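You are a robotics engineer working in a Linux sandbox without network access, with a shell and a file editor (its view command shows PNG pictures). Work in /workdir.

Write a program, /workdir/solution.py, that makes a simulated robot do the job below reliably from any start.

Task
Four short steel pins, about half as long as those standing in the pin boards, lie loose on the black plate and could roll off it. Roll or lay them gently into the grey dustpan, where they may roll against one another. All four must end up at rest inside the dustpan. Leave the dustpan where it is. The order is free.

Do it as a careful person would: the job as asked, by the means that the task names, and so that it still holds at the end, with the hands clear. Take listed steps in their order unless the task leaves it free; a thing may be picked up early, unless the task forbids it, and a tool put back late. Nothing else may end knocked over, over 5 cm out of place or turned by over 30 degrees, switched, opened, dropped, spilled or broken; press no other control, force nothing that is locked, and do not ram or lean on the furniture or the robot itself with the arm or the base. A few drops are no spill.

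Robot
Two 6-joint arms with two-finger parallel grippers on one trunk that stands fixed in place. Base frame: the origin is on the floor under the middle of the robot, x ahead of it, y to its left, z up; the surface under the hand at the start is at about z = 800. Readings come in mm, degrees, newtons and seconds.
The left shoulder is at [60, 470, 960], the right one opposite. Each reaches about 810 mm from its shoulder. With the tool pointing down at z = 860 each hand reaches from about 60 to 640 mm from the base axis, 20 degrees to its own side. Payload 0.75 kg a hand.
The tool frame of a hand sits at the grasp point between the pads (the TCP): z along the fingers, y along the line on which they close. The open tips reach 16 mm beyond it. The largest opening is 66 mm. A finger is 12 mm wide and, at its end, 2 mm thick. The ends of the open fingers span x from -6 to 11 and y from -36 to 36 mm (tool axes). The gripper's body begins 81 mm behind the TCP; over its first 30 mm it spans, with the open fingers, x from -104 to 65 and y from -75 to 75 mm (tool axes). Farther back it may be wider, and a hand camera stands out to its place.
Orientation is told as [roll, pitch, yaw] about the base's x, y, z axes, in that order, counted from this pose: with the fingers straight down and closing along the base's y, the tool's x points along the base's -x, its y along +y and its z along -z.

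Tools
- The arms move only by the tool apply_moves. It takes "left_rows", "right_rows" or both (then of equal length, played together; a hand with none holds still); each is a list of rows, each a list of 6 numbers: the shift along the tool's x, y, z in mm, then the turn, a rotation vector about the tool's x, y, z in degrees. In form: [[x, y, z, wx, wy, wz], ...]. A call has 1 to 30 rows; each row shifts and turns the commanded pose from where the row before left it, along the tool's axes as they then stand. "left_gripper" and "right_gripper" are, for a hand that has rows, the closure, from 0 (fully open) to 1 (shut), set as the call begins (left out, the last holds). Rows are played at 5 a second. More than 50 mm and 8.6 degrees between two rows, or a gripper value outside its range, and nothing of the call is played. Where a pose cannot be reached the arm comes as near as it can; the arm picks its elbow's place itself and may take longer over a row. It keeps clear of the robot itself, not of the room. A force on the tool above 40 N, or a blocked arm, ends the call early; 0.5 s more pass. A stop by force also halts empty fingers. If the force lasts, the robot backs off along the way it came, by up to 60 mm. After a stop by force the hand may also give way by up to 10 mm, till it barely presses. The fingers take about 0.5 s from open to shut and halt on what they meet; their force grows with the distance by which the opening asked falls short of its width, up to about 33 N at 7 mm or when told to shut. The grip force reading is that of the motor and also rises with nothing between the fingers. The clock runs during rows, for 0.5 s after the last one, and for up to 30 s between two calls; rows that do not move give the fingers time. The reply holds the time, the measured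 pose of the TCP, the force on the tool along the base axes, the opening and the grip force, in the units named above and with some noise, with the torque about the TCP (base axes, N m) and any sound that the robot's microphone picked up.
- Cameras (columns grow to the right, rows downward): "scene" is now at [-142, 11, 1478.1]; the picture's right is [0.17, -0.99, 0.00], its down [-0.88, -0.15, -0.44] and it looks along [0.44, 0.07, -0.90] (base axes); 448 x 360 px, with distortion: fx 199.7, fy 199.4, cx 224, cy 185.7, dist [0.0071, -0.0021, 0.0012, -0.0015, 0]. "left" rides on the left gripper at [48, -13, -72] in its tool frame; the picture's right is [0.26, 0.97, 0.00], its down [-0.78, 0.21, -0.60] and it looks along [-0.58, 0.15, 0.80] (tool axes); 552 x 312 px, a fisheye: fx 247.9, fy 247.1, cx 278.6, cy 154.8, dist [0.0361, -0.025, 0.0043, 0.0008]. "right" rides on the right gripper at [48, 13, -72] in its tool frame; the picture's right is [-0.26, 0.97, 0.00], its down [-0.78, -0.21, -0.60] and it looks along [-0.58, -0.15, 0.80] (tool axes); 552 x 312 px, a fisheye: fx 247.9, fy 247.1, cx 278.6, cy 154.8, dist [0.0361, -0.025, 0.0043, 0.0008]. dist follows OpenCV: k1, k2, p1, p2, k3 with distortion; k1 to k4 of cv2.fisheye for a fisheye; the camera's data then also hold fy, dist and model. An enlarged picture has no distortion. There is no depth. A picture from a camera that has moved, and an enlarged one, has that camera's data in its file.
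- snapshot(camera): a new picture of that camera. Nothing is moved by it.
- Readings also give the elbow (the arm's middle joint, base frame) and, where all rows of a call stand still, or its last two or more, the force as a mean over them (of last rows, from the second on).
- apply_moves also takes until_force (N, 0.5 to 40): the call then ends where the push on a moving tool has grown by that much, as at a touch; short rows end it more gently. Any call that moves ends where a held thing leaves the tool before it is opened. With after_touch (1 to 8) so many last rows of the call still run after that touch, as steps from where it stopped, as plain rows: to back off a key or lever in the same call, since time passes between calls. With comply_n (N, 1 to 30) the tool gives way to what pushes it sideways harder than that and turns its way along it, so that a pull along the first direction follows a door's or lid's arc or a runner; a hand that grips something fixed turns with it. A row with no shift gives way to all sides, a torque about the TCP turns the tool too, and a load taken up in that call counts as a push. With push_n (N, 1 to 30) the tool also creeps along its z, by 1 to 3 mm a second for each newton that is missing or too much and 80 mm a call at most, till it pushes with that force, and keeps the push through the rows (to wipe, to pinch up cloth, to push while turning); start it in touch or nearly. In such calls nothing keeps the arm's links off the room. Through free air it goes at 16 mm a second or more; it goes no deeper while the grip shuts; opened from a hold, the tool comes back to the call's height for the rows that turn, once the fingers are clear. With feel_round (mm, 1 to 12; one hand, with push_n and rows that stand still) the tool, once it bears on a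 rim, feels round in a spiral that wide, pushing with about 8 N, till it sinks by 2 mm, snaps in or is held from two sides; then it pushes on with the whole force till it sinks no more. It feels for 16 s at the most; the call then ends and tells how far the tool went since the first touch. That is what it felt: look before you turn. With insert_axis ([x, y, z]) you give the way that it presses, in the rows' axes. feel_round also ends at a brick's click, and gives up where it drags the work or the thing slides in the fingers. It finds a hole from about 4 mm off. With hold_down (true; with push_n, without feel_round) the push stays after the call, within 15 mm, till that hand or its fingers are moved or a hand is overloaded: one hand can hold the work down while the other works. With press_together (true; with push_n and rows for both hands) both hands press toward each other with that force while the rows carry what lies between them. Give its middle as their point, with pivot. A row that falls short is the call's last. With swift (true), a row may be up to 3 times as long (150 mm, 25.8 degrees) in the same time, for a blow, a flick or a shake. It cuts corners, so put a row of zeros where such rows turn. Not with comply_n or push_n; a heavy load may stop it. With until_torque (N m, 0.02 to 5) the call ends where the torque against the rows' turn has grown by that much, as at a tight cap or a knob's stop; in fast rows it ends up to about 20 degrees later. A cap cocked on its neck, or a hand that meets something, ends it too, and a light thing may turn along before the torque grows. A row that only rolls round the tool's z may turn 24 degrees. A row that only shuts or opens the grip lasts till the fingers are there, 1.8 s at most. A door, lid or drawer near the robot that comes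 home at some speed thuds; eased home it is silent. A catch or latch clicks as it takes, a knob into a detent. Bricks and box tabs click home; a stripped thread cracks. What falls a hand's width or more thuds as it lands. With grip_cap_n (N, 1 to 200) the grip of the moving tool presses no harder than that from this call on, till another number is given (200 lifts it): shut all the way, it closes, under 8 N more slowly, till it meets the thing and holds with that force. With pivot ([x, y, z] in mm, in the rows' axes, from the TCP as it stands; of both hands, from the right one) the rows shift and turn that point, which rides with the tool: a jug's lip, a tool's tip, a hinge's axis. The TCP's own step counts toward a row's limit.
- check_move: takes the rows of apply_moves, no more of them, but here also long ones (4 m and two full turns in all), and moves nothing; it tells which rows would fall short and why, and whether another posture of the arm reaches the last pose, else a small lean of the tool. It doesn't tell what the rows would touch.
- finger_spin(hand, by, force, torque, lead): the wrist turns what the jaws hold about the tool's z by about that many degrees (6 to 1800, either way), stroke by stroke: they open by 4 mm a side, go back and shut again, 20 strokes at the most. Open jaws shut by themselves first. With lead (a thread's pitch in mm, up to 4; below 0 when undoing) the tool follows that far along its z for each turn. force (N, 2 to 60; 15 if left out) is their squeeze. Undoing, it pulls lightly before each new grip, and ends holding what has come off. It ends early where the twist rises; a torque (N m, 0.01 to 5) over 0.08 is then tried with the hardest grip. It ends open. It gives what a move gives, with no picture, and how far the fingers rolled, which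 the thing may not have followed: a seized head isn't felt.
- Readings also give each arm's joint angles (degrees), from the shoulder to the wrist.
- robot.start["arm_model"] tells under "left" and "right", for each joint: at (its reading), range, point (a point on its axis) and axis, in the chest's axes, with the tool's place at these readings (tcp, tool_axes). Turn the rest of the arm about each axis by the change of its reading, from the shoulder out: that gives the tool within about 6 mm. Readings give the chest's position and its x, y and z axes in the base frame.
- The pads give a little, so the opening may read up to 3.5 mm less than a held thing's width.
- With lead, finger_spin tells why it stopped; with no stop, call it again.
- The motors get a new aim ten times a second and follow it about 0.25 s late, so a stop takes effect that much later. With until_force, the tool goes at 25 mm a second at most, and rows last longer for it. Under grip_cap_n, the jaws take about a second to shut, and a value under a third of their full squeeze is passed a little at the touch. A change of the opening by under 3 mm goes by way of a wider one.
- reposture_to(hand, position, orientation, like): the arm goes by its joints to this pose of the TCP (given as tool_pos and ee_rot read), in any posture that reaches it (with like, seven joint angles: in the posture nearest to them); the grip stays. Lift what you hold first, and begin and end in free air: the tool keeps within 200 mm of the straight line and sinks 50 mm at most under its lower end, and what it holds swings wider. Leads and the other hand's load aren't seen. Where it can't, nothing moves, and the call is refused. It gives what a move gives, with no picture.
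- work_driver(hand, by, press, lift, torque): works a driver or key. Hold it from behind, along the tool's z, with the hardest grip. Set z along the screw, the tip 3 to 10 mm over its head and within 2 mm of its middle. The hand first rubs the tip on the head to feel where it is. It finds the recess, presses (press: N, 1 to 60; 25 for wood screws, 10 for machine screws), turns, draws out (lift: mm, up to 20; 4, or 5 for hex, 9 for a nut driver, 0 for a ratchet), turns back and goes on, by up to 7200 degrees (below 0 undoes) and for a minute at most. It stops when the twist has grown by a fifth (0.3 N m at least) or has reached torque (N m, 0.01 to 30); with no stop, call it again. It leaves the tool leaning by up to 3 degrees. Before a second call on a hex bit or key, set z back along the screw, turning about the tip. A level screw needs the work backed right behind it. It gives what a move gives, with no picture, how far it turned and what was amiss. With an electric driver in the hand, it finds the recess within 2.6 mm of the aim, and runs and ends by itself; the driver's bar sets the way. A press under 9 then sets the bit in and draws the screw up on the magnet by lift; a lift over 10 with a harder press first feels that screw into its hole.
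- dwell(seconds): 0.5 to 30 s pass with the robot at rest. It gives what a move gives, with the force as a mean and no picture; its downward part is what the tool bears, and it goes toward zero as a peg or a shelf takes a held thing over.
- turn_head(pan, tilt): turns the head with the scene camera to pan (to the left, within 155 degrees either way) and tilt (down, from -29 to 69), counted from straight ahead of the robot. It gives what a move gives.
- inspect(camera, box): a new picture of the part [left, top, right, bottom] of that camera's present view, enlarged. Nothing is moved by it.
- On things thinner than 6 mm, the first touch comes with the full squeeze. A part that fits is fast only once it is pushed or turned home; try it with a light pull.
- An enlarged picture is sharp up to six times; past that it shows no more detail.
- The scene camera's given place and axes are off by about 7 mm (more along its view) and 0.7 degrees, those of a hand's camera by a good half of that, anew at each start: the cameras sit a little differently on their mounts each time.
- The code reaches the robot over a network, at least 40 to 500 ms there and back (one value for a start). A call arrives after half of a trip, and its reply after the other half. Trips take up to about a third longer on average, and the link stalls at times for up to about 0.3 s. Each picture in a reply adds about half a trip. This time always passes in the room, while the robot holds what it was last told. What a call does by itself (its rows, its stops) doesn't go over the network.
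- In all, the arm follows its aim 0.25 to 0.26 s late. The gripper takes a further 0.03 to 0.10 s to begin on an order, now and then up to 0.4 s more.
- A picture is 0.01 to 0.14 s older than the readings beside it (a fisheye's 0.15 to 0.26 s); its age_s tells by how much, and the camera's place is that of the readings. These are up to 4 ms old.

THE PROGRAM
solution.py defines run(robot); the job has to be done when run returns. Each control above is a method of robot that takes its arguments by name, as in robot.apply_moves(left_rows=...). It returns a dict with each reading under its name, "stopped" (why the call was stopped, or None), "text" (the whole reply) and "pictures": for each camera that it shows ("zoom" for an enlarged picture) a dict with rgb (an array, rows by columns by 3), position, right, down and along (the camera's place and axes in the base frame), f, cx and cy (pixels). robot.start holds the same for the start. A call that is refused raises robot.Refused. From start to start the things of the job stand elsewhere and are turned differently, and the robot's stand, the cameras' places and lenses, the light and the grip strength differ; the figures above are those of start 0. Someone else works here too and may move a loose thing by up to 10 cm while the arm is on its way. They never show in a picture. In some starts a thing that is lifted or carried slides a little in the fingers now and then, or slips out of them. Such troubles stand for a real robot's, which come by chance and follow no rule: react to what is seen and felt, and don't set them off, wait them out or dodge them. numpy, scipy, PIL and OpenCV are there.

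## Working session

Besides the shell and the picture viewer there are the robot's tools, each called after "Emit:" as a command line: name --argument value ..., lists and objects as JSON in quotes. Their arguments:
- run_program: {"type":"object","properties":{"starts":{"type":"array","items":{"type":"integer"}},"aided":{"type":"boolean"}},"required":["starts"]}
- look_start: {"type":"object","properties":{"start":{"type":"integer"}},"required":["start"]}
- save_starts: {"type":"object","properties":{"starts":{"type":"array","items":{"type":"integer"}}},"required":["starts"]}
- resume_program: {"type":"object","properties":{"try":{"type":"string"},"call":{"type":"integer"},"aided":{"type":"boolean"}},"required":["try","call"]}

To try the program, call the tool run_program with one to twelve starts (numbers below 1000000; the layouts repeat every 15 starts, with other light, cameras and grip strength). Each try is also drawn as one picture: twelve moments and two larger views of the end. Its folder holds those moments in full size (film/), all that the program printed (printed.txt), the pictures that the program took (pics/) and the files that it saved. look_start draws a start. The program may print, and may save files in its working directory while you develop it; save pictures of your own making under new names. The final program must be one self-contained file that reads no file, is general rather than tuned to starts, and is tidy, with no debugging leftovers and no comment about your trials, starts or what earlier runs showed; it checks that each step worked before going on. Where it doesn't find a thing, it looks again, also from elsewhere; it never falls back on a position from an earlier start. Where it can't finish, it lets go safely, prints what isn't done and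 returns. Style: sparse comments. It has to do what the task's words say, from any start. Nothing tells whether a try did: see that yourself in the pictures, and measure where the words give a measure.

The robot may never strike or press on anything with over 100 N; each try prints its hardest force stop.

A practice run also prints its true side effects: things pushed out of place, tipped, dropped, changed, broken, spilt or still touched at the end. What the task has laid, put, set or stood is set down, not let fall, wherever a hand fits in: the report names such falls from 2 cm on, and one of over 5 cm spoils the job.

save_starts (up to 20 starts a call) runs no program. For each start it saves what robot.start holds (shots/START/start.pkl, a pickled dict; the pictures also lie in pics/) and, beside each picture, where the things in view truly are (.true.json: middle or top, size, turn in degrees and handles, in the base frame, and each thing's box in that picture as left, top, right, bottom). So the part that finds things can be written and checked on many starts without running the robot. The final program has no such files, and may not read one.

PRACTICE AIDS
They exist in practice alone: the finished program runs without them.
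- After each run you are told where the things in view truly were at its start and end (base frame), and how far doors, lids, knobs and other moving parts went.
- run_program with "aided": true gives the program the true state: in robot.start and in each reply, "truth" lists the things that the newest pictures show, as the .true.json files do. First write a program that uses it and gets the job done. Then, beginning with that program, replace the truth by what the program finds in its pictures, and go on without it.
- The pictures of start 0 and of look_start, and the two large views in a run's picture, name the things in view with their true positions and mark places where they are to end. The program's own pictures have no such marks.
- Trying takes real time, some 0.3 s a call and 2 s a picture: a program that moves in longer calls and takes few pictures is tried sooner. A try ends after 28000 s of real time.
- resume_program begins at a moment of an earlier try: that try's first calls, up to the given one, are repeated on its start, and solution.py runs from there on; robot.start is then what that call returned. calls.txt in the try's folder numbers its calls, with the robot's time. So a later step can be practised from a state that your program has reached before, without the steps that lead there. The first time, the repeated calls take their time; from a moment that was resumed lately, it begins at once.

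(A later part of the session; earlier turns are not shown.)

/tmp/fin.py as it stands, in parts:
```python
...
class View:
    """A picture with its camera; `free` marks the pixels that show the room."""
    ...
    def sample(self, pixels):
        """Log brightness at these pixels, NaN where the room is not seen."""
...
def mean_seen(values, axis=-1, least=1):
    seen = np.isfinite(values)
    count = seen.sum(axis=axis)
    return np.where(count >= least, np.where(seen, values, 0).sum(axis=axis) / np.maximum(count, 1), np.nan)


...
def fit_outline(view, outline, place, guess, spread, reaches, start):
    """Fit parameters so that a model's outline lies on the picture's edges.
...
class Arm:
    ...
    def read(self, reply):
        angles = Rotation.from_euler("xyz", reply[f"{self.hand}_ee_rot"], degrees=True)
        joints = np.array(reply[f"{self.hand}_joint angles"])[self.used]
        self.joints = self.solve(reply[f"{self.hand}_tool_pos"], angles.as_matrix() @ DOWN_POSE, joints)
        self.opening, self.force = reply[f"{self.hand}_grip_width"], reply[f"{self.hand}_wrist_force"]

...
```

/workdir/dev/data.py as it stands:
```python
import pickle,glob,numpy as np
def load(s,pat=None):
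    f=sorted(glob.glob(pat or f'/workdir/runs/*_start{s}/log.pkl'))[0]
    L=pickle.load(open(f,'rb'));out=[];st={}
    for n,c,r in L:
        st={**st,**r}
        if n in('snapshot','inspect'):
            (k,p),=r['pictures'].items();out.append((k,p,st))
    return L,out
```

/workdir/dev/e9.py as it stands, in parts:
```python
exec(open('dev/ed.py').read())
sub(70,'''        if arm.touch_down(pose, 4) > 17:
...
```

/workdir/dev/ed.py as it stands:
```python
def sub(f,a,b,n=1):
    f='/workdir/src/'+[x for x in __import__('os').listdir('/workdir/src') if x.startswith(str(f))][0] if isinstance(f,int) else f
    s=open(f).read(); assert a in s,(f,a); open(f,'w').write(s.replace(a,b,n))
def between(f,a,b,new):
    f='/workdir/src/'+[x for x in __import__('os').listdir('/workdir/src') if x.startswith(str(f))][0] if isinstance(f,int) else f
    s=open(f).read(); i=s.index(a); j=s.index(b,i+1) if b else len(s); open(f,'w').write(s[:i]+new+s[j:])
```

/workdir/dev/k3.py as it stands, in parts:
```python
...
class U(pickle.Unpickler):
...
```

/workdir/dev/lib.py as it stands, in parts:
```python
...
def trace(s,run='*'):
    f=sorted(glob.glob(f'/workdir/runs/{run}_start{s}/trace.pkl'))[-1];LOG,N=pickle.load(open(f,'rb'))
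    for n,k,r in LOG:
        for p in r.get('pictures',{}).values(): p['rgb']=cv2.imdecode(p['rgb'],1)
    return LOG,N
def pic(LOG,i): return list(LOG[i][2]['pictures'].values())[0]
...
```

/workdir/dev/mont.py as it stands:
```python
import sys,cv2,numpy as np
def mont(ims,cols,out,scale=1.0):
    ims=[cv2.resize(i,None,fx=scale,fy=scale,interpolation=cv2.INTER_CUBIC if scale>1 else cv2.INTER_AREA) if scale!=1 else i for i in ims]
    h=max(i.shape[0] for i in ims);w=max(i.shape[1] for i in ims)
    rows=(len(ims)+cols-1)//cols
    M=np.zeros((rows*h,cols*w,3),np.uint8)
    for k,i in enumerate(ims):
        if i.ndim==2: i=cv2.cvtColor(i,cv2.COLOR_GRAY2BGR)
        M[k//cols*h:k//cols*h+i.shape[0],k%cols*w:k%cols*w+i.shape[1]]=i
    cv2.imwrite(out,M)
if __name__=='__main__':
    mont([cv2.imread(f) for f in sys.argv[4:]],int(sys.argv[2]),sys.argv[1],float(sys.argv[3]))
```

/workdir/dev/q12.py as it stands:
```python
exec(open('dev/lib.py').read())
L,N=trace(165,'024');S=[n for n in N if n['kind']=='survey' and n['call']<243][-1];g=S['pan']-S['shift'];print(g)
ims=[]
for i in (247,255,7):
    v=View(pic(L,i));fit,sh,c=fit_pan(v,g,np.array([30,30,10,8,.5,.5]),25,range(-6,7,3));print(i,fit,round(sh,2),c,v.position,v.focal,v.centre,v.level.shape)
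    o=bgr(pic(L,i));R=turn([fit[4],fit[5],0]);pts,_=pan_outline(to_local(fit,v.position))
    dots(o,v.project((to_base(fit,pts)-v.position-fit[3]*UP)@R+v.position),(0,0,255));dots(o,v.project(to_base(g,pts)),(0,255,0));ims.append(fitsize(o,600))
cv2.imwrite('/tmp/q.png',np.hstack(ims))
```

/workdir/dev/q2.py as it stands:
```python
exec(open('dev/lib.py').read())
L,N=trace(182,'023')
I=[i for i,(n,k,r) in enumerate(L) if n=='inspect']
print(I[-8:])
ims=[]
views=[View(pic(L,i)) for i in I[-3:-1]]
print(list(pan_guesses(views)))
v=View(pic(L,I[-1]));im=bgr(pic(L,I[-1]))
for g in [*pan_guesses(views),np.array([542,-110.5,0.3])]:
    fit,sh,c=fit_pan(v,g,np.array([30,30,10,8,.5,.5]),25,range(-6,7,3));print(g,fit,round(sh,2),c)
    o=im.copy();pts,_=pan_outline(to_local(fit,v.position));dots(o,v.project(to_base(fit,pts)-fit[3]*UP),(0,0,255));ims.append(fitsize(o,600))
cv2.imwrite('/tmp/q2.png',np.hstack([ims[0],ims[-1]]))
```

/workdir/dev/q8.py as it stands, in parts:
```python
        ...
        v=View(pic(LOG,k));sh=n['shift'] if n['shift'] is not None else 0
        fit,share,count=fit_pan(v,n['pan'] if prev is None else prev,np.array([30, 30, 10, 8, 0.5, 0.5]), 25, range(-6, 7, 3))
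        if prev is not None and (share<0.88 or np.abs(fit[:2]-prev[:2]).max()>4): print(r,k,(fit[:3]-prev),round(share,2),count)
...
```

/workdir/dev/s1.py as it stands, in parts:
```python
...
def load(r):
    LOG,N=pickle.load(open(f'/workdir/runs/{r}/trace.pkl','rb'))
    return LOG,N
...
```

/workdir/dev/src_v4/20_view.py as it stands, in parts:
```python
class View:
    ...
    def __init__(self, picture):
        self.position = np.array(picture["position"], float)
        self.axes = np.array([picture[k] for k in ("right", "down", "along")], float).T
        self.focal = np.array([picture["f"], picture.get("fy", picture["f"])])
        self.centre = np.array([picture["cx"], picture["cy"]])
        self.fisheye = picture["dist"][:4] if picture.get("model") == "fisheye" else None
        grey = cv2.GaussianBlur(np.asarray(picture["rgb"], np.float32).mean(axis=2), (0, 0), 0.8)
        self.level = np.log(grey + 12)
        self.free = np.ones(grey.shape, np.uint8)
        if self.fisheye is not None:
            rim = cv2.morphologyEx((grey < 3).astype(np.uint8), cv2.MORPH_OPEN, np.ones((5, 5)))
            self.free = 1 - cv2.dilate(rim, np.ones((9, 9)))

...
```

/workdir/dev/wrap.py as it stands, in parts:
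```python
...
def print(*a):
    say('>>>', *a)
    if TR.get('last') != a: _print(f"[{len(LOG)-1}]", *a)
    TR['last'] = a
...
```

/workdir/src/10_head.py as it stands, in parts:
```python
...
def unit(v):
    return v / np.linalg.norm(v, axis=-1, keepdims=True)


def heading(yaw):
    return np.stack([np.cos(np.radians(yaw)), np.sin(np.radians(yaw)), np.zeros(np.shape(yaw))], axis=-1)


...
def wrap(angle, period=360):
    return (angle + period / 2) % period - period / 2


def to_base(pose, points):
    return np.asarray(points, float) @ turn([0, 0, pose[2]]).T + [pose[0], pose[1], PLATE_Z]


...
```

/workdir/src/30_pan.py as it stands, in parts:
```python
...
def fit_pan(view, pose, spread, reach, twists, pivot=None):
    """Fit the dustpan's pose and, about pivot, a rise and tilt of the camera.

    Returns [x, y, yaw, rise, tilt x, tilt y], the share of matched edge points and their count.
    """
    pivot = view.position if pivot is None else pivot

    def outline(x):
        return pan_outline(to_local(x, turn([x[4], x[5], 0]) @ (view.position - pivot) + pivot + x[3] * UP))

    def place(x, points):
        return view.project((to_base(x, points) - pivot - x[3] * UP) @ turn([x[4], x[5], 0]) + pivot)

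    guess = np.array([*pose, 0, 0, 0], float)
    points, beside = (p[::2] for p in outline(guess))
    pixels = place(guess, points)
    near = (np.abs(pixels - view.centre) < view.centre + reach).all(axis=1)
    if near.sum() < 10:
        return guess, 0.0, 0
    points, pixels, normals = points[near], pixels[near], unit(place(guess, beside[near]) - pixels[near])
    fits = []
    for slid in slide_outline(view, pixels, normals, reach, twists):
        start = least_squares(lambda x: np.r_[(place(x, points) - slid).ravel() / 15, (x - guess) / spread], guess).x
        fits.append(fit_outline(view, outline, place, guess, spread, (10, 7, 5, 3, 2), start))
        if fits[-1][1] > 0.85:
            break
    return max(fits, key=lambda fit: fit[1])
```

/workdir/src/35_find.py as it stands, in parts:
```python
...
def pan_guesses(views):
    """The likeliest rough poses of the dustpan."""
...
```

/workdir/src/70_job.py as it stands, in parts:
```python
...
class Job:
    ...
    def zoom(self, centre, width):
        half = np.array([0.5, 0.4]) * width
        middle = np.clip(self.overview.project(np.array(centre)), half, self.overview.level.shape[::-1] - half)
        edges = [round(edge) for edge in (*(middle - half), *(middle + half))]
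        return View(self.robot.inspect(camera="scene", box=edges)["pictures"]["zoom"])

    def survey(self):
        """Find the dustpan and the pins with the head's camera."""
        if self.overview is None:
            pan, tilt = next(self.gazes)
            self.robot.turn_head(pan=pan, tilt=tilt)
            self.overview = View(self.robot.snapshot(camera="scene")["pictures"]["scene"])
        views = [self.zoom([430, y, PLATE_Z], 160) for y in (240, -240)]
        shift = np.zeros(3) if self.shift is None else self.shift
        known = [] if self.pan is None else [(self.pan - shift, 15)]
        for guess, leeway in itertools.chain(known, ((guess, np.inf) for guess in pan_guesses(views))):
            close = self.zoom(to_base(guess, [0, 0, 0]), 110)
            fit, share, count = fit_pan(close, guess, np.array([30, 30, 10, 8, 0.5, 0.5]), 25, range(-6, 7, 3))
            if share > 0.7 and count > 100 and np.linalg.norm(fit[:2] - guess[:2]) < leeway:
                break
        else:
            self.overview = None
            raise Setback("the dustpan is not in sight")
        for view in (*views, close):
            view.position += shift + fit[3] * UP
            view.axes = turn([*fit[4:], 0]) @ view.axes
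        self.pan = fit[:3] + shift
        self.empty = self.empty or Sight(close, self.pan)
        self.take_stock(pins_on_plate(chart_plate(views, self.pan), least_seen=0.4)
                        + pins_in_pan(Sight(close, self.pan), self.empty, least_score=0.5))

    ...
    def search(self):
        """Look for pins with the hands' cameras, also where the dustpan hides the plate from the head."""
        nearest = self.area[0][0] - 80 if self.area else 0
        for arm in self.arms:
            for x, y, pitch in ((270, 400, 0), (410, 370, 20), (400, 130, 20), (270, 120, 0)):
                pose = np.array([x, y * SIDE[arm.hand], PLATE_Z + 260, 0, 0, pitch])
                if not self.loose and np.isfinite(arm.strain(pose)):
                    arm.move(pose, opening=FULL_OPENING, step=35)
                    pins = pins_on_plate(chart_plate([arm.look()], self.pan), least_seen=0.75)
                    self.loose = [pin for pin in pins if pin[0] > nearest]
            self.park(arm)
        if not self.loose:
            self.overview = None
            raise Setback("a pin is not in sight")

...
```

View /tmp/q.png

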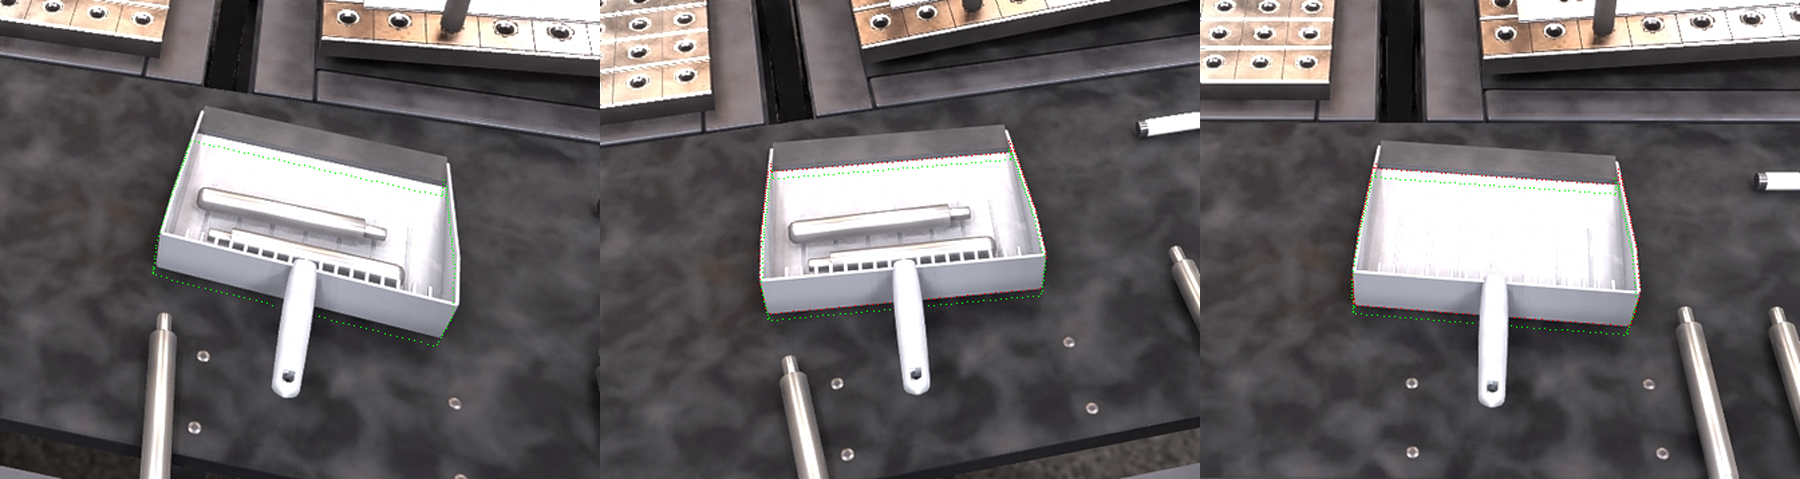

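View /tmp/s1.png

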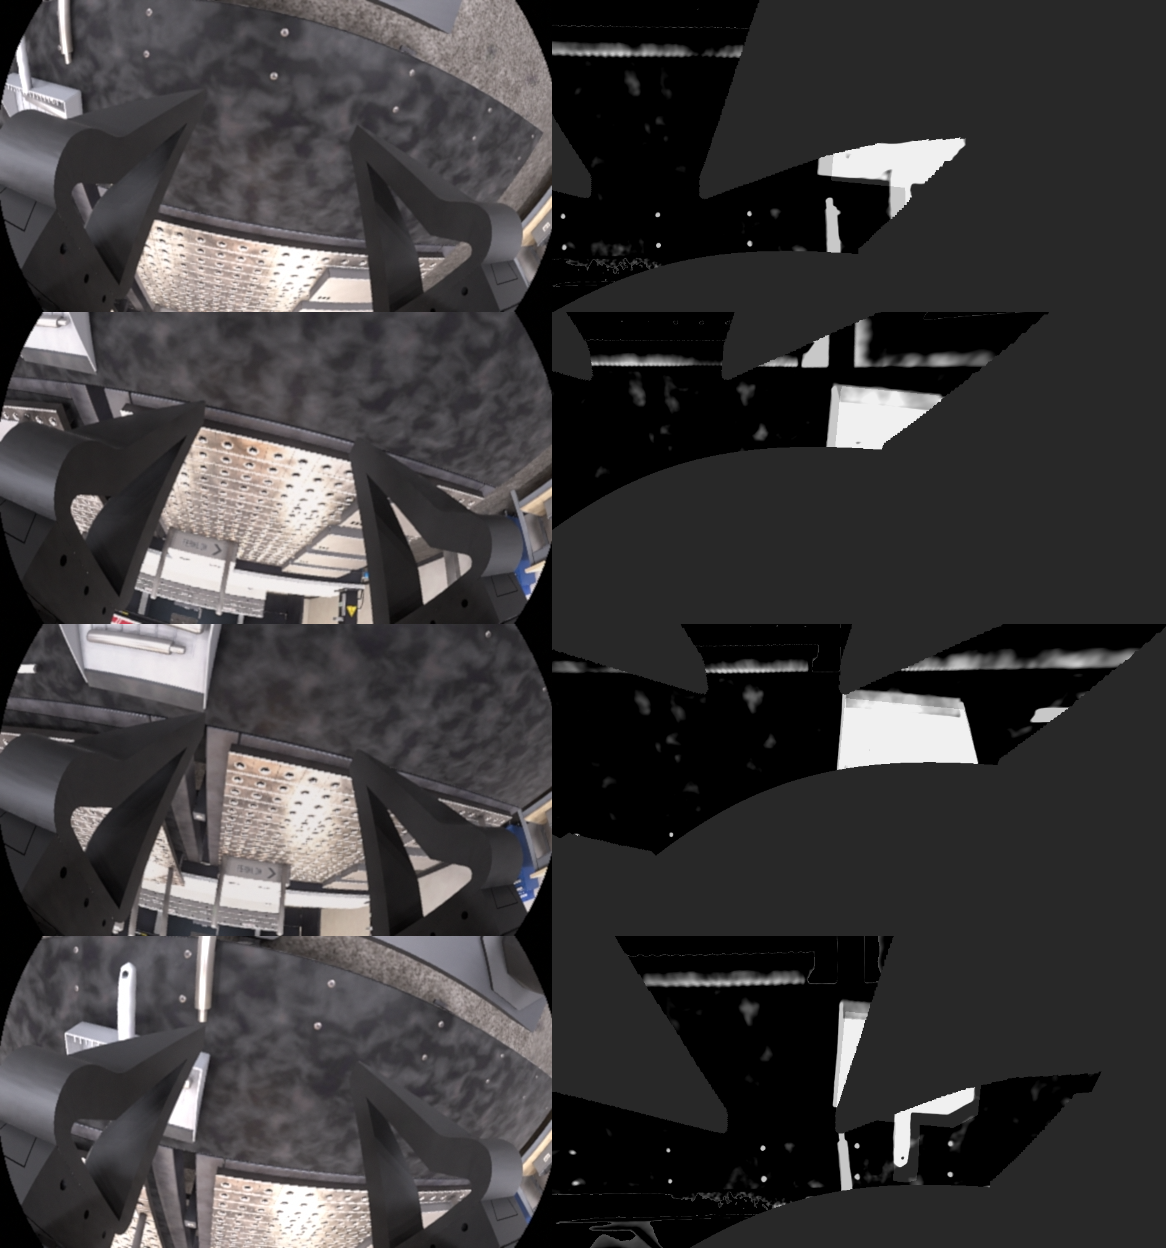

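```bash
cd /workdir; python3 - <<'E'
exec(open('dev/ed.py').read())
sub(30,"    near = (np.abs(pixels - view.centre) < view.centre + reach).all(axis=1)\n","    near = ((pixels > -reach) & (pixels < view.size + reach)).all(axis=1)\n")
sub(20,'''        self.level = np.log(grey + 12)
''','''        self.size = np.array(grey.shape[::-1])
        self.level = np.log(grey + 12)
''')
sub(70,"self.overview.level.shape[::-1] - half","self.overview.size - half")
sub(70,"((270, 400, 0), (410, 370, 20), (400, 130, 20), (270, 120, 0))","((240, 400, 0), (410, 370, 20), (400, 130, 20), (240, 120, 0))")
E
grep -n "\.centre" src/[23]*.py; python3 dev/q12.py; python3 dev/q2.py; cat > dev/q13.py <<'E'
# first-survey fit over every recorded start
exec(open('dev/lib.py').read())
R=[]
for f in sorted(glob.glob('/workdir/runs/0[12][0-9]_*/trace.pkl')):
    r=f.split('/')[3]
    if int(r[:3])<14: continue
    L,N=pickle.load(open(f,'rb'));I=[i for i,l in enumerate(L) if l[0]=='inspect'][:3]
    def V(i):
        p=dict(pic(L,i));p['rgb']=cv2.imdecode(p['rgb'],1);return View(p)
    P=[t for t in L[I[2]][2]['truth'] if t['name']=='dustpan' and 'top' in t][0];pan=np.array([*P['top'][:2],P['yaw']])
    g=next(pan_guesses([V(I[0]),V(I[1])]));fit,sh,c=fit_pan(V(I[2]),g,np.array([30,30,10,8,.5,.5]),25,range(-6,7,3))
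    R.append([np.linalg.norm(g[:2]-pan[:2]),abs(wrap(g[2]-pan[2])),np.linalg.norm(fit[:2]-pan[:2]),abs(wrap(fit[2]-pan[2])),100*sh,c])
    if R[-1][0]>40 or R[-1][2]>25 or sh<.88: print(r,np.array(R[-1]))
print(len(R));print(np.percentile(R,[0,5,50,95,100],axis=0))
E
time python3 dev/q13.py
```

```text
src/20_view.py:8:        self.centre = np.array([picture["cx"], picture["cy"]])
src/20_view.py:21:            return local[..., :2] / np.maximum(local[..., 2:], 1e-3) * self.focal + self.centre
src/20_view.py:25:        return local[..., :2] * (bent / radius)[..., None] * self.focal + self.centre
[467.4 -94.9  -5.5]
247 [467.5 -95.9  -5.5 -10.2   0.    0.1] 0.99 185 [-122.7   18.1 1501.8] [716.9 716.9] [ 36.5 104.8] (358, 448)
255 [465.2 -93.8  -5.5  -9.8   0.1   0.1] 0.99 186 [-122.6  -17.9 1501.8] [716.9 716.9] [260.2 129.2] (358, 448)
7 [466.7 -94.9  -5.5 -10.7   0.1   0.1] 0.99 188 [-124.7    0.1 1495.9] [716.2 716.2] [142.2 194.5] (358, 448)
[157, 158, 188, 189, 190, 223, 224, 225]
[array([ 586., -128.,    0.]), array([574., -68.,  18.]), array([514., -74.,  84.])]
[ 586. -128.    0.] [ 592.3 -113.1    0.5    3.4    0.3    0.4] 0.85 189
[574. -68.  18.] [609.9 -99.5  13.5  -2.7   0.2   0.3] 0.2 38
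[514. -74.  84.] [514.4 -83.4  90.2   4.4  -0.1  -0.3] 0.27 52
[ 542.  -110.5    0.3] [ 539.4 -111.1    0.3  -11.4    0.5    0.3] 0.84 187
023_start182 [ 22.    1.   46.4   0.2  85.5 189. ]
69
[[  1.    0.    1.2   0.   85.5 166. ]
 [  4.5   0.    2.5   0.   91.5 171.8]
 [ 14.3   1.    9.9   0.3  97.9 187. ]
 [ 25.3   3.   20.1   0.9  99.5 220. ]
 [ 32.4   3.   46.4   1.1  99.5 227. ]]
real	0m25.825s
user	0m24.052s
sys	0m1.082s
```

```bash
cd /workdir; python3 - <<'E'
exec(open('dev/ed.py').read())
sub(30,'''        fits.append(fit_outline(view, outline, place, guess, spread, (10, 7, 5, 3, 2), start))
        if fits[-1][1] > 0.85:
            break
    return max(fits, key=lambda fit: fit[1])
''','''        fits.append(fit_outline(view, outline, place, guess, spread, (10, 7, 5, 3, 2), start))

    def merit(fit):
        """The rim and the lip's end make a second, fainter outline."""
        on_edge, dark = (place(fit[0], p) for p in outline(fit[0]))
        out = 3 * unit(dark - on_edge + 1e-9)
        return fit[1] * np.nan_to_num(mean_seen(np.clip(view.sample(on_edge - out) - view.sample(on_edge + out), 0, 1)))

    return max(fits, key=merit)
''')
E
cat > dev/q14.py <<'E'
exec(open('dev/lib.py').read())
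import builtins
SEEN=[]
def max(*a,key=None,**k):
    if key is not None and key.__name__=='merit': SEEN[:]=[(f[0][:3],f[1],key(f)) for f in a[0]]
    return builtins.max(*a,key=key,**k) if key else builtins.max(*a,**k)
R=[];t0=time.time()
for f in sorted(glob.glob('/workdir/runs/0[12][0-9]_*/trace.pkl')):
    r=f.split('/')[3]
    if int(r[:3])<14: continue
    L,N=pickle.load(open(f,'rb'));I=[i for i,l in enumerate(L) if l[0]=='inspect'][:3]
    p=dict(pic(L,I[2]));p['rgb']=cv2.imdecode(p['rgb'],1);v=View(p)
    pan=[n for n in N if n['kind']=='survey'][0]['pan'];allf=[]
    for d in(-30,0,30):
        fit,sh,c=fit_pan(v,pan+d*heading(pan[2]),np.array([30,30,10,8,.5,.5]),25,range(-6,7,3));allf+=SEEN
        if np.linalg.norm(fit[:2]-pan[:2])>15: print('WRONG',r,d,fit[:3]-pan,round(sh,2))
    good=[x for x in allf if np.linalg.norm(x[0][:2]-pan[:2])<15];bad=[x for x in allf if np.linalg.norm(x[0][:2]-pan[:2])>25]
    R.append([100*builtins.max(x[k] for x in s) if s else 0 for k in(1,2) for s in(good,bad)])
R=np.array(R);print(len(R),(time.time()-t0)/len(R)/3,'s/fit; cols: share true, false, merit true, false');print(np.percentile(R,[0,5,50,95,100],axis=0));print('least margins',np.sort(R[:,0]-R[:,1])[:4],np.sort(R[:,2]-R[:,3])[:4])
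E
python3 dev/q14.py; cat dev/k3.py | head -30
```

```text
WRONG 014_start4 30 [-33.5  -2.3   0.1] 0.69
WRONG 015_start1 30 [-31.    6.7   0. ] 0.71
WRONG 016_start13 30 [-28.5   4.3   0.2] 0.61
WRONG 017_start4 30 [-33.3  -2.3   0.1] 0.69
WRONG 019_start121 30 [-37.3   6.6   0.1] 0.71
WRONG 020_start136 30 [-33.3   7.9  -0. ] 0.7
WRONG 021_start154 30 [-28.8  -3.9   0.2] 0.69
WRONG 021_start163 30 [-30.7   4.8   0.2] 0.6
WRONG 022_start169 30 [-32.6  -2.8   0.1] 0.7
69 0.16126538820312794 s/fit; cols: share true, false, merit true, false
[[90.1  0.  75.1  0. ]
 [92.6 18.3 77.1  3.4]
 [98.2 59.  84.7 30.3]
 [99.5 85.3 89.3 53.4]
 [99.5 86.4 89.6 54.5]]
least margins [13.1 13.6 13.6 14. ] [33.1 34.3 34.6 34.7]
exec(open('/workdir/dev/s1.py').read().split("if __name__")[0])
from multiprocessing import Pool
import copy,time
class U(pickle.Unpickler):
    def find_class(s,m,n): return View if n=='View' else super().find_class(m,n)
C=U(open('/tmp/calib.pkl','rb')).load()
def f(a):
    i,k=a; c=C[i]; rng=np.random.default_rng(i*10+k); v=copy.copy(c['view']); far=c['far']
    s=0 if k==0 else 1
    pan=c['pan']+s*rng.normal(0,[7,7,0.5] if far else [4,4,0.3]); T=turn(s*rng.normal(0,1.5 if far else 0.6,3)); v.axes=T@v.axes; v.position=T@(v.position-c['piv'])+c['piv']
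    t=time.process_time()
    x,share,count=fit_pan(v,pan,np.array((15,15,5,6,4,4) if far else (12,12,2,5,1.5,1.5)),45,(-5,0,5),c['piv'])
    cen=c['piv']+turn([0,0,pan[2]-x[2]])@(to_base(x,[0,0,0])-c['piv'])
    return i,k,far,share,count,np.linalg.norm(cen[:2]-c['true'][:2]),time.process_time()-t
R=np.array(Pool(2).map(f,[(i,k) for i in range(len(C)) for k in range(5)]))
for far in (1,0):
    S=R[R[:,2]==far]; print('far' if far else 'close',len(S),'time',S[:,6].mean().round(2),S[:,6].max().round(2))
    for lo,hi in ((0,.55),(.55,.7),(.7,.8),(.8,.85),(.85,1.1)):
        Q=S[(S[:,3]>=lo)&(S[:,3]<hi)]; print(f'  share {lo}-{hi}: n {len(Q)} bad {(Q[:,5]>16).sum()} maxerr {Q[:,5].max(initial=0):.0f}',sorted({C[int(i)]['r'][9:]+C[int(i)]['h'][0] for i in Q[:,0]}) if hi<=.8 else '')
```

```bash
cd /workdir; python3 - <<'E'
exec(open('dev/ed.py').read())
between(70,"        known = [] if","                break\n",'''        known = [] if self.pan is None else [self.pan - shift]
        for guess in itertools.chain(known, pan_guesses(views)):
            close = self.zoom(to_base(guess, [0, 0, 0]), 110)
            fit, share, count = fit_pan(close, guess, np.array([30, 30, 10, 8, 0.5, 0.5]), 40, range(-6, 7, 3))
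            unmoved = known and np.linalg.norm((fit[:3] - known[0])[:2]) < 15
            if share > (0.65 if unmoved else 0.8) and count > 100:
''')
sub('dev/k3.py',"C=U(open('/tmp/calib.pkl','rb')).load()","C=U(open('/tmp/calib.pkl','rb')).load()\nfor c in C: c['view'].size=np.array(c['view'].level.shape[::-1])")
E
sed -i 's/,25,range(-6,7,3)/,40,range(-6,7,3)/' dev/q14.py dev/q13.py dev/q2.py; sed -i 's/, 25, range(-6, 7, 3))/, 40, range(-6, 7, 3))/' dev/q8.py; python3 dev/q14.py; python3 dev/q2.py | tail -4; python3 dev/q13.py; python3 dev/q8.py; ls -la /tmp/calib.pkl && OMP_NUM_THREADS=1 python3 dev/k3.py
```

```text
WRONG 016_start13 30 [-28.5   4.3   0.2] 0.61
WRONG 020_start136 30 [-33.3   7.9  -0. ] 0.7
WRONG 021_start154 30 [-28.8  -3.8   0.2] 0.69
69 0.1652012332050121 s/fit; cols: share true, false, merit true, false
[[89.5 36.5 75.1 11.8]
 [92.6 39.2 77.1 14.2]
 [98.2 61.3 84.9 30.5]
 [99.5 85.3 89.2 53.4]
 [99.5 86.9 89.6 54.8]]
least margins [12.7 13.1 13.6 14. ] [32.8 34.2 34.3 34.7]
[ 586. -128.    0.] [ 540.1 -111.1    0.3  -12.     0.5    0.2] 0.84 187
[574. -68.  18.] [ 541.5 -110.8    0.3  -11.5    0.5    0.1] 0.84 186
[514. -74.  84.] [514.6 -83.4  90.2   4.4  -0.1  -0.3] 0.27 52
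[ 542.  -110.5    0.3] [ 539.4 -111.     0.3  -11.4    0.5    0.2] 0.84 187
018_start117 [ 32.4   2.   12.8   0.4  78.2 147. ]
69
[[  1.    0.    1.2   0.   78.2 147. ]
 [  4.5   0.    2.5   0.   92.  171.4]
 [ 14.3   1.    9.8   0.3  98.1 187. ]
 [ 25.3   3.   18.3   0.9  99.5 220. ]
 [ 32.4   3.   23.8   1.1  99.5 227. ]]
023_start182 225 [-2.5 -0.7  0. ] 0.84 187
385
-rw-r--r-- 1 agent agent 195773841 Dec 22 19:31 /tmp/calib.pkl
far 370 time 0.15 0.17
  share 0-0.55: n 0 bad 0 maxerr 0 []
  share 0.55-0.7: n 1 bad 1 maxerr 44 ['136l']
  share 0.7-0.8: n 5 bad 0 maxerr 15 ['105l', '13l']
  share 0.8-0.85: n 8 bad 1 maxerr 18 
  share 0.85-1.1: n 356 bad 2 maxerr 26 
close 340 time 0.14 0.16
  share 0-0.55: n 0 bad 0 maxerr 0 []
  share 0.55-0.7: n 0 bad 0 maxerr 0 []
  share 0.7-0.8: n 0 bad 0 maxerr 0 []
  share 0.8-0.85: n 0 bad 0 maxerr 0 
  share 0.85-1.1: n 340 bad 0 maxerr 10 
```

```bash
cd /workdir; ls src dev runs | head -150; wc -l src/*.py; awk 'length>120' src/*.py; cat dev/mk.sh
```

```text
dev:
a1.py
a2.py
a3.py
a4.py
a5.py
a6.py
a7.py
a8.py
a9.py
b1.py
b2.py
b3.py
b4.py
b5.pkl
b5.py
b6.py
b7.py
base.py
c1.py
c2.py
c3.py
c4.py
c5.py
c6.py
c7.py
c8.py
c9.py
d1.py
d2.py
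d3.py
data.py
dropcases.pkl
e1.py
e2.py
e3.py
e4.py
e5.py
e6.py
e7.py
e8.py
e9.py
ed.py
grip.png
h_drop.py
h_lean.py
h_peek.py
h_rare.py
inpan.pkl
k1.py
k2.py
k3.py
k4.py
k5.py
k6.py
kin.py
layouts.pkl
lib.py
m1.png
m2.png
mk.sh
mont.py
off.pkl
off2.pkl
p1.py
q1.py
q10.py
q11.py
q12.py
q13.py
q14.py
q2.py
q3.py
q4.py
q5.py
q6.py
q7.py
q8.py
q9.py
r1.py
r2.py
r3.py
r4.py
s1.py
s2.py
src_v1
src_v2
src_v3
src_v4
t.sh
wrap.py

runs:
002_start1
003_start1
004_start1
005_start4
006_start1
007_start15
007_start16
007_start17
007_start18
007_start19
007_start20
007_start21
007_start22
008_start23
008_start24
008_start25
008_start26
008_start27
008_start28
008_start29
009_start15
009_start16
010_start1
011_start0
011_start11
011_start2
011_start3
011_start4
011_start7
012_start0
012_start2
012_start4
013_start0
013_start10
013_start2
013_start4
013_start8
014_start0
014_start10
014_start11
014_start4
015_start1
015_start3
015_start5
015_start6
015_start7
015_start9
016_start12
016_start13
016_start14
016_start17
016_start20
016_start23
017_start0
017_start1
017_start12
017_start4
   90 src/10_head.py
  101 src/20_view.py
   93 src/30_pan.py
  215 src/35_find.py
   81 src/40_hand.py
  199 src/50_arm.py
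  284 src/60_plan.py
  308 src/70_job.py
 1371 total
#!/bin/bash
cd /workdir; if [ "$1" = final ]; then cat src/*.py > solution.py; else cat src/*.py dev/wrap.py $2 > solution.py; fi; python3 -c "import solution"
```

```bash
cd /workdir; cat src/10_*.py src/20_*.py src/30_*.py
```

```text
"""Lay the four loose steel pins crosswise into the dustpan.

Lengths are in mm, angles in degrees. A thing on the plate has the pose (x, y, yaw). The
dustpan's frame has its origin in the middle of its floor, u toward the lip and v across.
A hand's pose is (x, y, z, yaw, roll, pitch): it rolls about the pin and pitches along it.
"""
import itertools
from collections import namedtuple
from contextlib import suppress
from functools import lru_cache
from types import SimpleNamespace

import cv2
import numpy as np
from scipy.ndimage import gaussian_filter1d, maximum_filter, maximum_filter1d, minimum_filter1d, uniform_filter1d
from scipy.optimize import least_squares
from scipy.sparse import csr_matrix
from scipy.sparse.csgraph import dijkstra
from scipy.spatial.transform import Rotation

PLATE_Z = 800.0
WORK_AREA = ((130, 760), (-620, 620))
PIN_COUNT = 4
PIN_R = 11.0
PIN_BUTT, PIN_SHOULDER, PIN_TIP = -78.0, 73.0, 91.0  # along the pin from its centre of mass
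PAN_BACK, PAN_KNEE, PAN_RIDGE, PAN_NOSE, PAN_LIP = -82.0, -30.0, 88.0, 122.0, 133.5
PAN_HALF, PAN_WALL, PAN_FLOOR, PAN_COMB = 122.5, 46.0, 3.5, -68.0
LAY_PITCH, LAST_SLOT, FINGER_ROOM = 31.0, 48.0, 18.0
HANDLE = np.array([[-76.0, 0, 42], [-200, 0, 52]])
HANDLE_R = 12.0
FULL_OPENING = 66.0
TIP_Z, WRIST = 16.0, 200.0  # fingertips beyond the TCP, wrist behind it
EASY_STRETCH, LONG_STRETCH, MOST_STRETCH, ARM_LENGTH = 535.0, 570.0, 585.0, 606.0
SIDE = {"left": 1, "right": -1}
UP = np.array([0.0, 0, 1])
DOWN_POSE = np.diag([-1.0, 1, -1])


class Setback(Exception):
    """A step did not go as planned."""


class Stopped(Setback):
    """The robot ended a move early."""


def turn(vector):
    return cv2.Rodrigues(np.radians(np.asarray(vector, float)))[0]


def turn_vector(matrix):
    return Rotation.from_matrix(matrix).as_rotvec(degrees=True)


def unit(v):
    return v / np.linalg.norm(v, axis=-1, keepdims=True)


def heading(yaw):
    return np.stack([np.cos(np.radians(yaw)), np.sin(np.radians(yaw)), np.zeros(np.shape(yaw))], axis=-1)


def bearing(vector):
    return np.degrees(np.arctan2(vector[..., 1], vector[..., 0]))


def wrap(angle, period=360):
    return (angle + period / 2) % period - period / 2


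def to_base(pose, points):
    return np.asarray(points, float) @ turn([0, 0, pose[2]]).T + [pose[0], pose[1], PLATE_Z]


def to_local(pose, points):
    return (np.asarray(points, float) - [pose[0], pose[1], PLATE_Z]) @ turn([0, 0, pose[2]])


def line(a, b, step):
    """Points about a step apart between a and b."""
    a, b = np.asarray(a, float), np.asarray(b, float)
    n = max(1, round(np.linalg.norm(b - a) / step))
    return a + np.outer((np.arange(n) + 0.5) / n, b - a)


def segment_distance(points, a, b):
    t = np.clip((points - a) @ (b - a) / ((b - a) @ (b - a)), 0, 1)
    return np.linalg.norm(points - a - t[..., None] * (b - a), axis=-1)


class View:
    """A picture with its camera; `free` marks the pixels that show the room."""

    def __init__(self, picture):
        self.position = np.array(picture["position"], float)
        self.axes = np.array([picture[k] for k in ("right", "down", "along")], float).T
        self.focal = np.array([picture["f"], picture.get("fy", picture["f"])])
        self.centre = np.array([picture["cx"], picture["cy"]])
        self.fisheye = picture["dist"][:4] if picture.get("model") == "fisheye" else None
        grey = cv2.GaussianBlur(np.asarray(picture["rgb"], np.float32).mean(axis=2), (0, 0), 0.8)
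        self.size = np.array(grey.shape[::-1])
        self.level = np.log(grey + 12)
        self.free = np.ones(grey.shape, np.uint8)
        if self.fisheye is not None:
            rim = cv2.morphologyEx((grey < 3).astype(np.uint8), cv2.MORPH_OPEN, np.ones((5, 5)))
            self.free = 1 - cv2.dilate(rim, np.ones((9, 9)))

    def pixels(self, local):
        """Where points given in the camera's axes show."""
        if self.fisheye is None:
            return local[..., :2] / np.maximum(local[..., 2:], 1e-3) * self.focal + self.centre
        radius = np.maximum(np.hypot(local[..., 0], local[..., 1]), 1e-6)
        angle = np.minimum(np.arctan2(radius, local[..., 2]), 1.6)
        bent = angle * np.polyval([*self.fisheye[::-1], 1], angle ** 2)
        return local[..., :2] * (bent / radius)[..., None] * self.focal + self.centre

    def project(self, points):
        return self.pixels((points - self.position) @ self.axes)

    def sample(self, pixels):
        """Log brightness at these pixels, NaN where the room is not seen."""
        flat = np.clip(pixels, -1e4, 1e4).reshape(-1, 2).astype(np.float32)
        n = len(flat)
        grid = np.resize(flat, (n // 1000 + 1, 1000, 2))
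        level = cv2.remap(self.level, grid, None, cv2.INTER_LINEAR, borderMode=cv2.BORDER_REPLICATE)
        level[cv2.remap(self.free, grid, None, cv2.INTER_NEAREST) == 0] = np.nan
        return level.ravel()[:n].reshape(pixels.shape[:-1])

    def at(self, points):
        return self.sample(self.project(points))

    def hide(self, points, margin):
        """Mask the outline of a convex body."""
        hull = cv2.convexHull(np.clip(self.project(points), -2e3, 2e3).astype(np.int32))
        cv2.fillConvexPoly(self.free, hull, 0)
        cv2.polylines(self.free, [hull], True, 0, 2 * margin)


def mean_seen(values, axis=-1, least=1):
    seen = np.isfinite(values)
    count = seen.sum(axis=axis)
    return np.where(count >= least, np.where(seen, values, 0).sum(axis=axis) / np.maximum(count, 1), np.nan)


def find_steps(view, pixels, normals, reach):
    """How far along its normal each pixel's bright-to-dark step lies, and how strong it is."""
    shifts = np.arange(-reach - 1.5, reach + 2, 0.5)
    profile = view.sample(pixels[:, None] + shifts[:, None] * normals[:, None])
    ratio = np.nan_to_num(profile[:, :-4] - profile[:, 4:], nan=0)
    step = np.nan_to_num(np.exp(profile[:, :-4]) - np.exp(profile[:, 4:]), nan=0)
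    shifts, rows = shifts[2:-2], np.arange(len(step))
    best = 1 + np.argmax((np.minimum(step, 200 * ratio) * np.exp(-0.5 * (shifts / reach) ** 2))[:, 1:-1], axis=1)
    before, peak, after = (step[rows, best + k] for k in (-1, 0, 1))
    fine = np.clip((before - after) / np.minimum(2 * (before - 2 * peak + after), -1e-6), -1, 1)
    seen = np.isfinite(profile[:, profile.shape[1] // 2])
    return shifts[best] + 0.5 * fine, np.where(seen, ratio[rows, best], np.nan)


def fit_outline(view, outline, place, guess, spread, reaches, start):
    """Fit parameters so that a model's outline lies on the picture's edges.

    outline(x) gives model points and their dark-side neighbours, place(x, points) their pixels.
    Returns the parameters, the share of visible points that found an edge, and their count.
    """
    x = np.array(start, float)
    share, count = 0.0, 0
    for reach in reaches:
        points, beside = outline(x)
        pixels = place(x, points)
        normals = unit(place(x, beside) - pixels + 1e-9)
        shift, strength = find_steps(view, pixels, normals, reach)
        good = np.nan_to_num(strength) > 0.22
        if good.sum() < 8:
            return x, 0.0, 0
        target = (pixels + shift[:, None] * normals)[good]
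        weight = np.minimum(strength[good] / 0.3, 1)

        def misses(p):
            return ((place(p, points[good]) - target) * normals[good]).sum(axis=1)

        for _ in range(3):
            miss = misses(x)
            slope = np.stack([(misses(x + 0.01 * d) - miss) / 0.01 for d in np.eye(len(x))], axis=1)
            w = weight / (1 + (miss / (0.3 * reach)) ** 2) / 3
            prior = 1 / np.square(spread)
            x -= np.linalg.solve(slope.T * w @ slope + np.diag(prior), slope.T * w @ miss + prior * (x - guess))
        count = int((np.abs(misses(x)) < 1.5).sum())
        share = count / np.isfinite(strength).sum()
    return x, share, count


def side_wall(v):
    return [(PAN_BACK, v, 0), (PAN_BACK, v, PAN_WALL), (PAN_KNEE, v, PAN_WALL), (PAN_NOSE, v, 3), (PAN_NOSE, v, 0)]


def across_pan(u0, z0, u1, z1):
    return [(u0, -PAN_HALF, z0), (u0, PAN_HALF, z0), (u1, PAN_HALF, z1), (u1, -PAN_HALF, z1)]


# Faces with their shade: 2 is the bright plastic, 1 the rubber lip, 0 the plate around them.
PAN_FACES = [(np.array(face, float), shade) for face, shade in [
    (side_wall(PAN_HALF), 2), (side_wall(-PAN_HALF), 2), (across_pan(PAN_BACK, 0, PAN_BACK, PAN_WALL), 2),
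    (across_pan(PAN_BACK, PAN_FLOOR, PAN_RIDGE, 5), 2), (across_pan(PAN_RIDGE, 5, PAN_LIP, 0.5), 1)]]


def pan_shade(eye, points):
    """The shade seen along the rays from eye through points (dustpan frame); -1 on the handle."""
    rays = unit(points - eye)
    depth = np.full(rays.shape[:-1], np.inf)
    shades = np.zeros(rays.shape[:-1], int)
    for face, shade in PAN_FACES:
        sides = np.roll(face, -1, axis=0) - face
        normal = np.cross(sides[0], sides[1])
        distance = (face[0] - eye) @ normal / (rays @ normal + 1e-9)
        inward = np.cross(normal, sides)
        hits = eye + distance[..., None] * rays
        inside = (hits @ inward.T >= (face * inward).sum(axis=1)).all(axis=-1) & (distance > 0) & (distance < depth)
        depth[inside], shades[inside] = distance[inside], shade
    spine = line(*HANDLE, 8) - eye
    shades[((spine ** 2).sum(axis=1) - (rays @ spine.T) ** 2).min(axis=-1) < (HANDLE_R + 3) ** 2] = -1
    return shades


def pan_outline(eye):
    """Points on the dustpan's bright-to-dark edges as seen from eye, and their dark neighbours."""
    edges = [(face[i - 1], face[i]) for face, _ in PAN_FACES[:2] for i in (1, 2, 3, 0)]
    edges += [PAN_FACES[2][0][:2], PAN_FACES[2][0][2:], PAN_FACES[3][0][2:]]
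    runs = [line(a, b, 5) for a, b in edges]
    points = np.vstack(runs)
    aside = np.vstack([unit(np.cross(run - eye, b - a)) for run, (a, b) in zip(runs, edges)])
    one, other = pan_shade(eye, points + 1.5 * aside), pan_shade(eye, points - 1.5 * aside)
    keep = ((one == 2) != (other == 2)) & (one >= 0) & (other >= 0)
    return points[keep], (points + np.sign(other - one)[:, None] * aside)[keep]


def slide_outline(view, pixels, normals, reach, twists):
    """The outline shifted and twisted in the picture so that it lies on edges, the best way first."""
    step = max(2, reach / 14)
    grid = np.arange(-reach, reach + 0.1, step)
    shifts = np.stack(np.meshgrid(grid, grid), axis=-1).reshape(-1, 1, 2)
    middle = pixels.mean(axis=0)
    spins = np.array([turn([0, 0, -twist])[None, :2, :2] for twist in twists])
    moved, out = (pixels - middle) @ spins + middle + shifts, 1.3 * step * normals @ spins
    scores = np.nansum(np.tanh(2 * (view.sample(moved - out) - view.sample(moved + out))), axis=-1)
    for _ in range(6):
        twist, shift = np.unravel_index(scores.argmax(), scores.shape)
        scores[:, np.linalg.norm(shifts - shifts[shift], axis=(1, 2)) < 5 * step] = -np.inf
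        yield moved[twist, shift]


def fit_pan(view, pose, spread, reach, twists, pivot=None):
    """Fit the dustpan's pose and, about pivot, a rise and tilt of the camera.

    Returns [x, y, yaw, rise, tilt x, tilt y], the share of matched edge points and their count.
    """
    pivot = view.position if pivot is None else pivot

    def outline(x):
        return pan_outline(to_local(x, turn([x[4], x[5], 0]) @ (view.position - pivot) + pivot + x[3] * UP))

    def place(x, points):
        return view.project((to_base(x, points) - pivot - x[3] * UP) @ turn([x[4], x[5], 0]) + pivot)

    guess = np.array([*pose, 0, 0, 0], float)
    points, beside = (p[::2] for p in outline(guess))
    pixels = place(guess, points)
    near = ((pixels > -reach) & (pixels < view.size + reach)).all(axis=1)
    if near.sum() < 10:
        return guess, 0.0, 0
    points, pixels, normals = points[near], pixels[near], unit(place(guess, beside[near]) - pixels[near])
    fits = []
    for slid in slide_outline(view, pixels, normals, reach, twists):
        start = least_squares(lambda x: np.r_[(place(x, points) - slid).ravel() / 15, (x - guess) / spread], guess).x
        fits.append(fit_outline(view, outline, place, guess, spread, (10, 7, 5, 3, 2), start))

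    def merit(fit):
        """The rim and the lip's end make a second, fainter outline."""
        on_edge, dark = (place(fit[0], p) for p in outline(fit[0]))
        out = 3 * unit(dark - on_edge + 1e-9)
        return fit[1] * np.nan_to_num(mean_seen(np.clip(view.sample(on_edge - out) - view.sample(on_edge + out), 0, 1)))

    return max(fits, key=merit)
```

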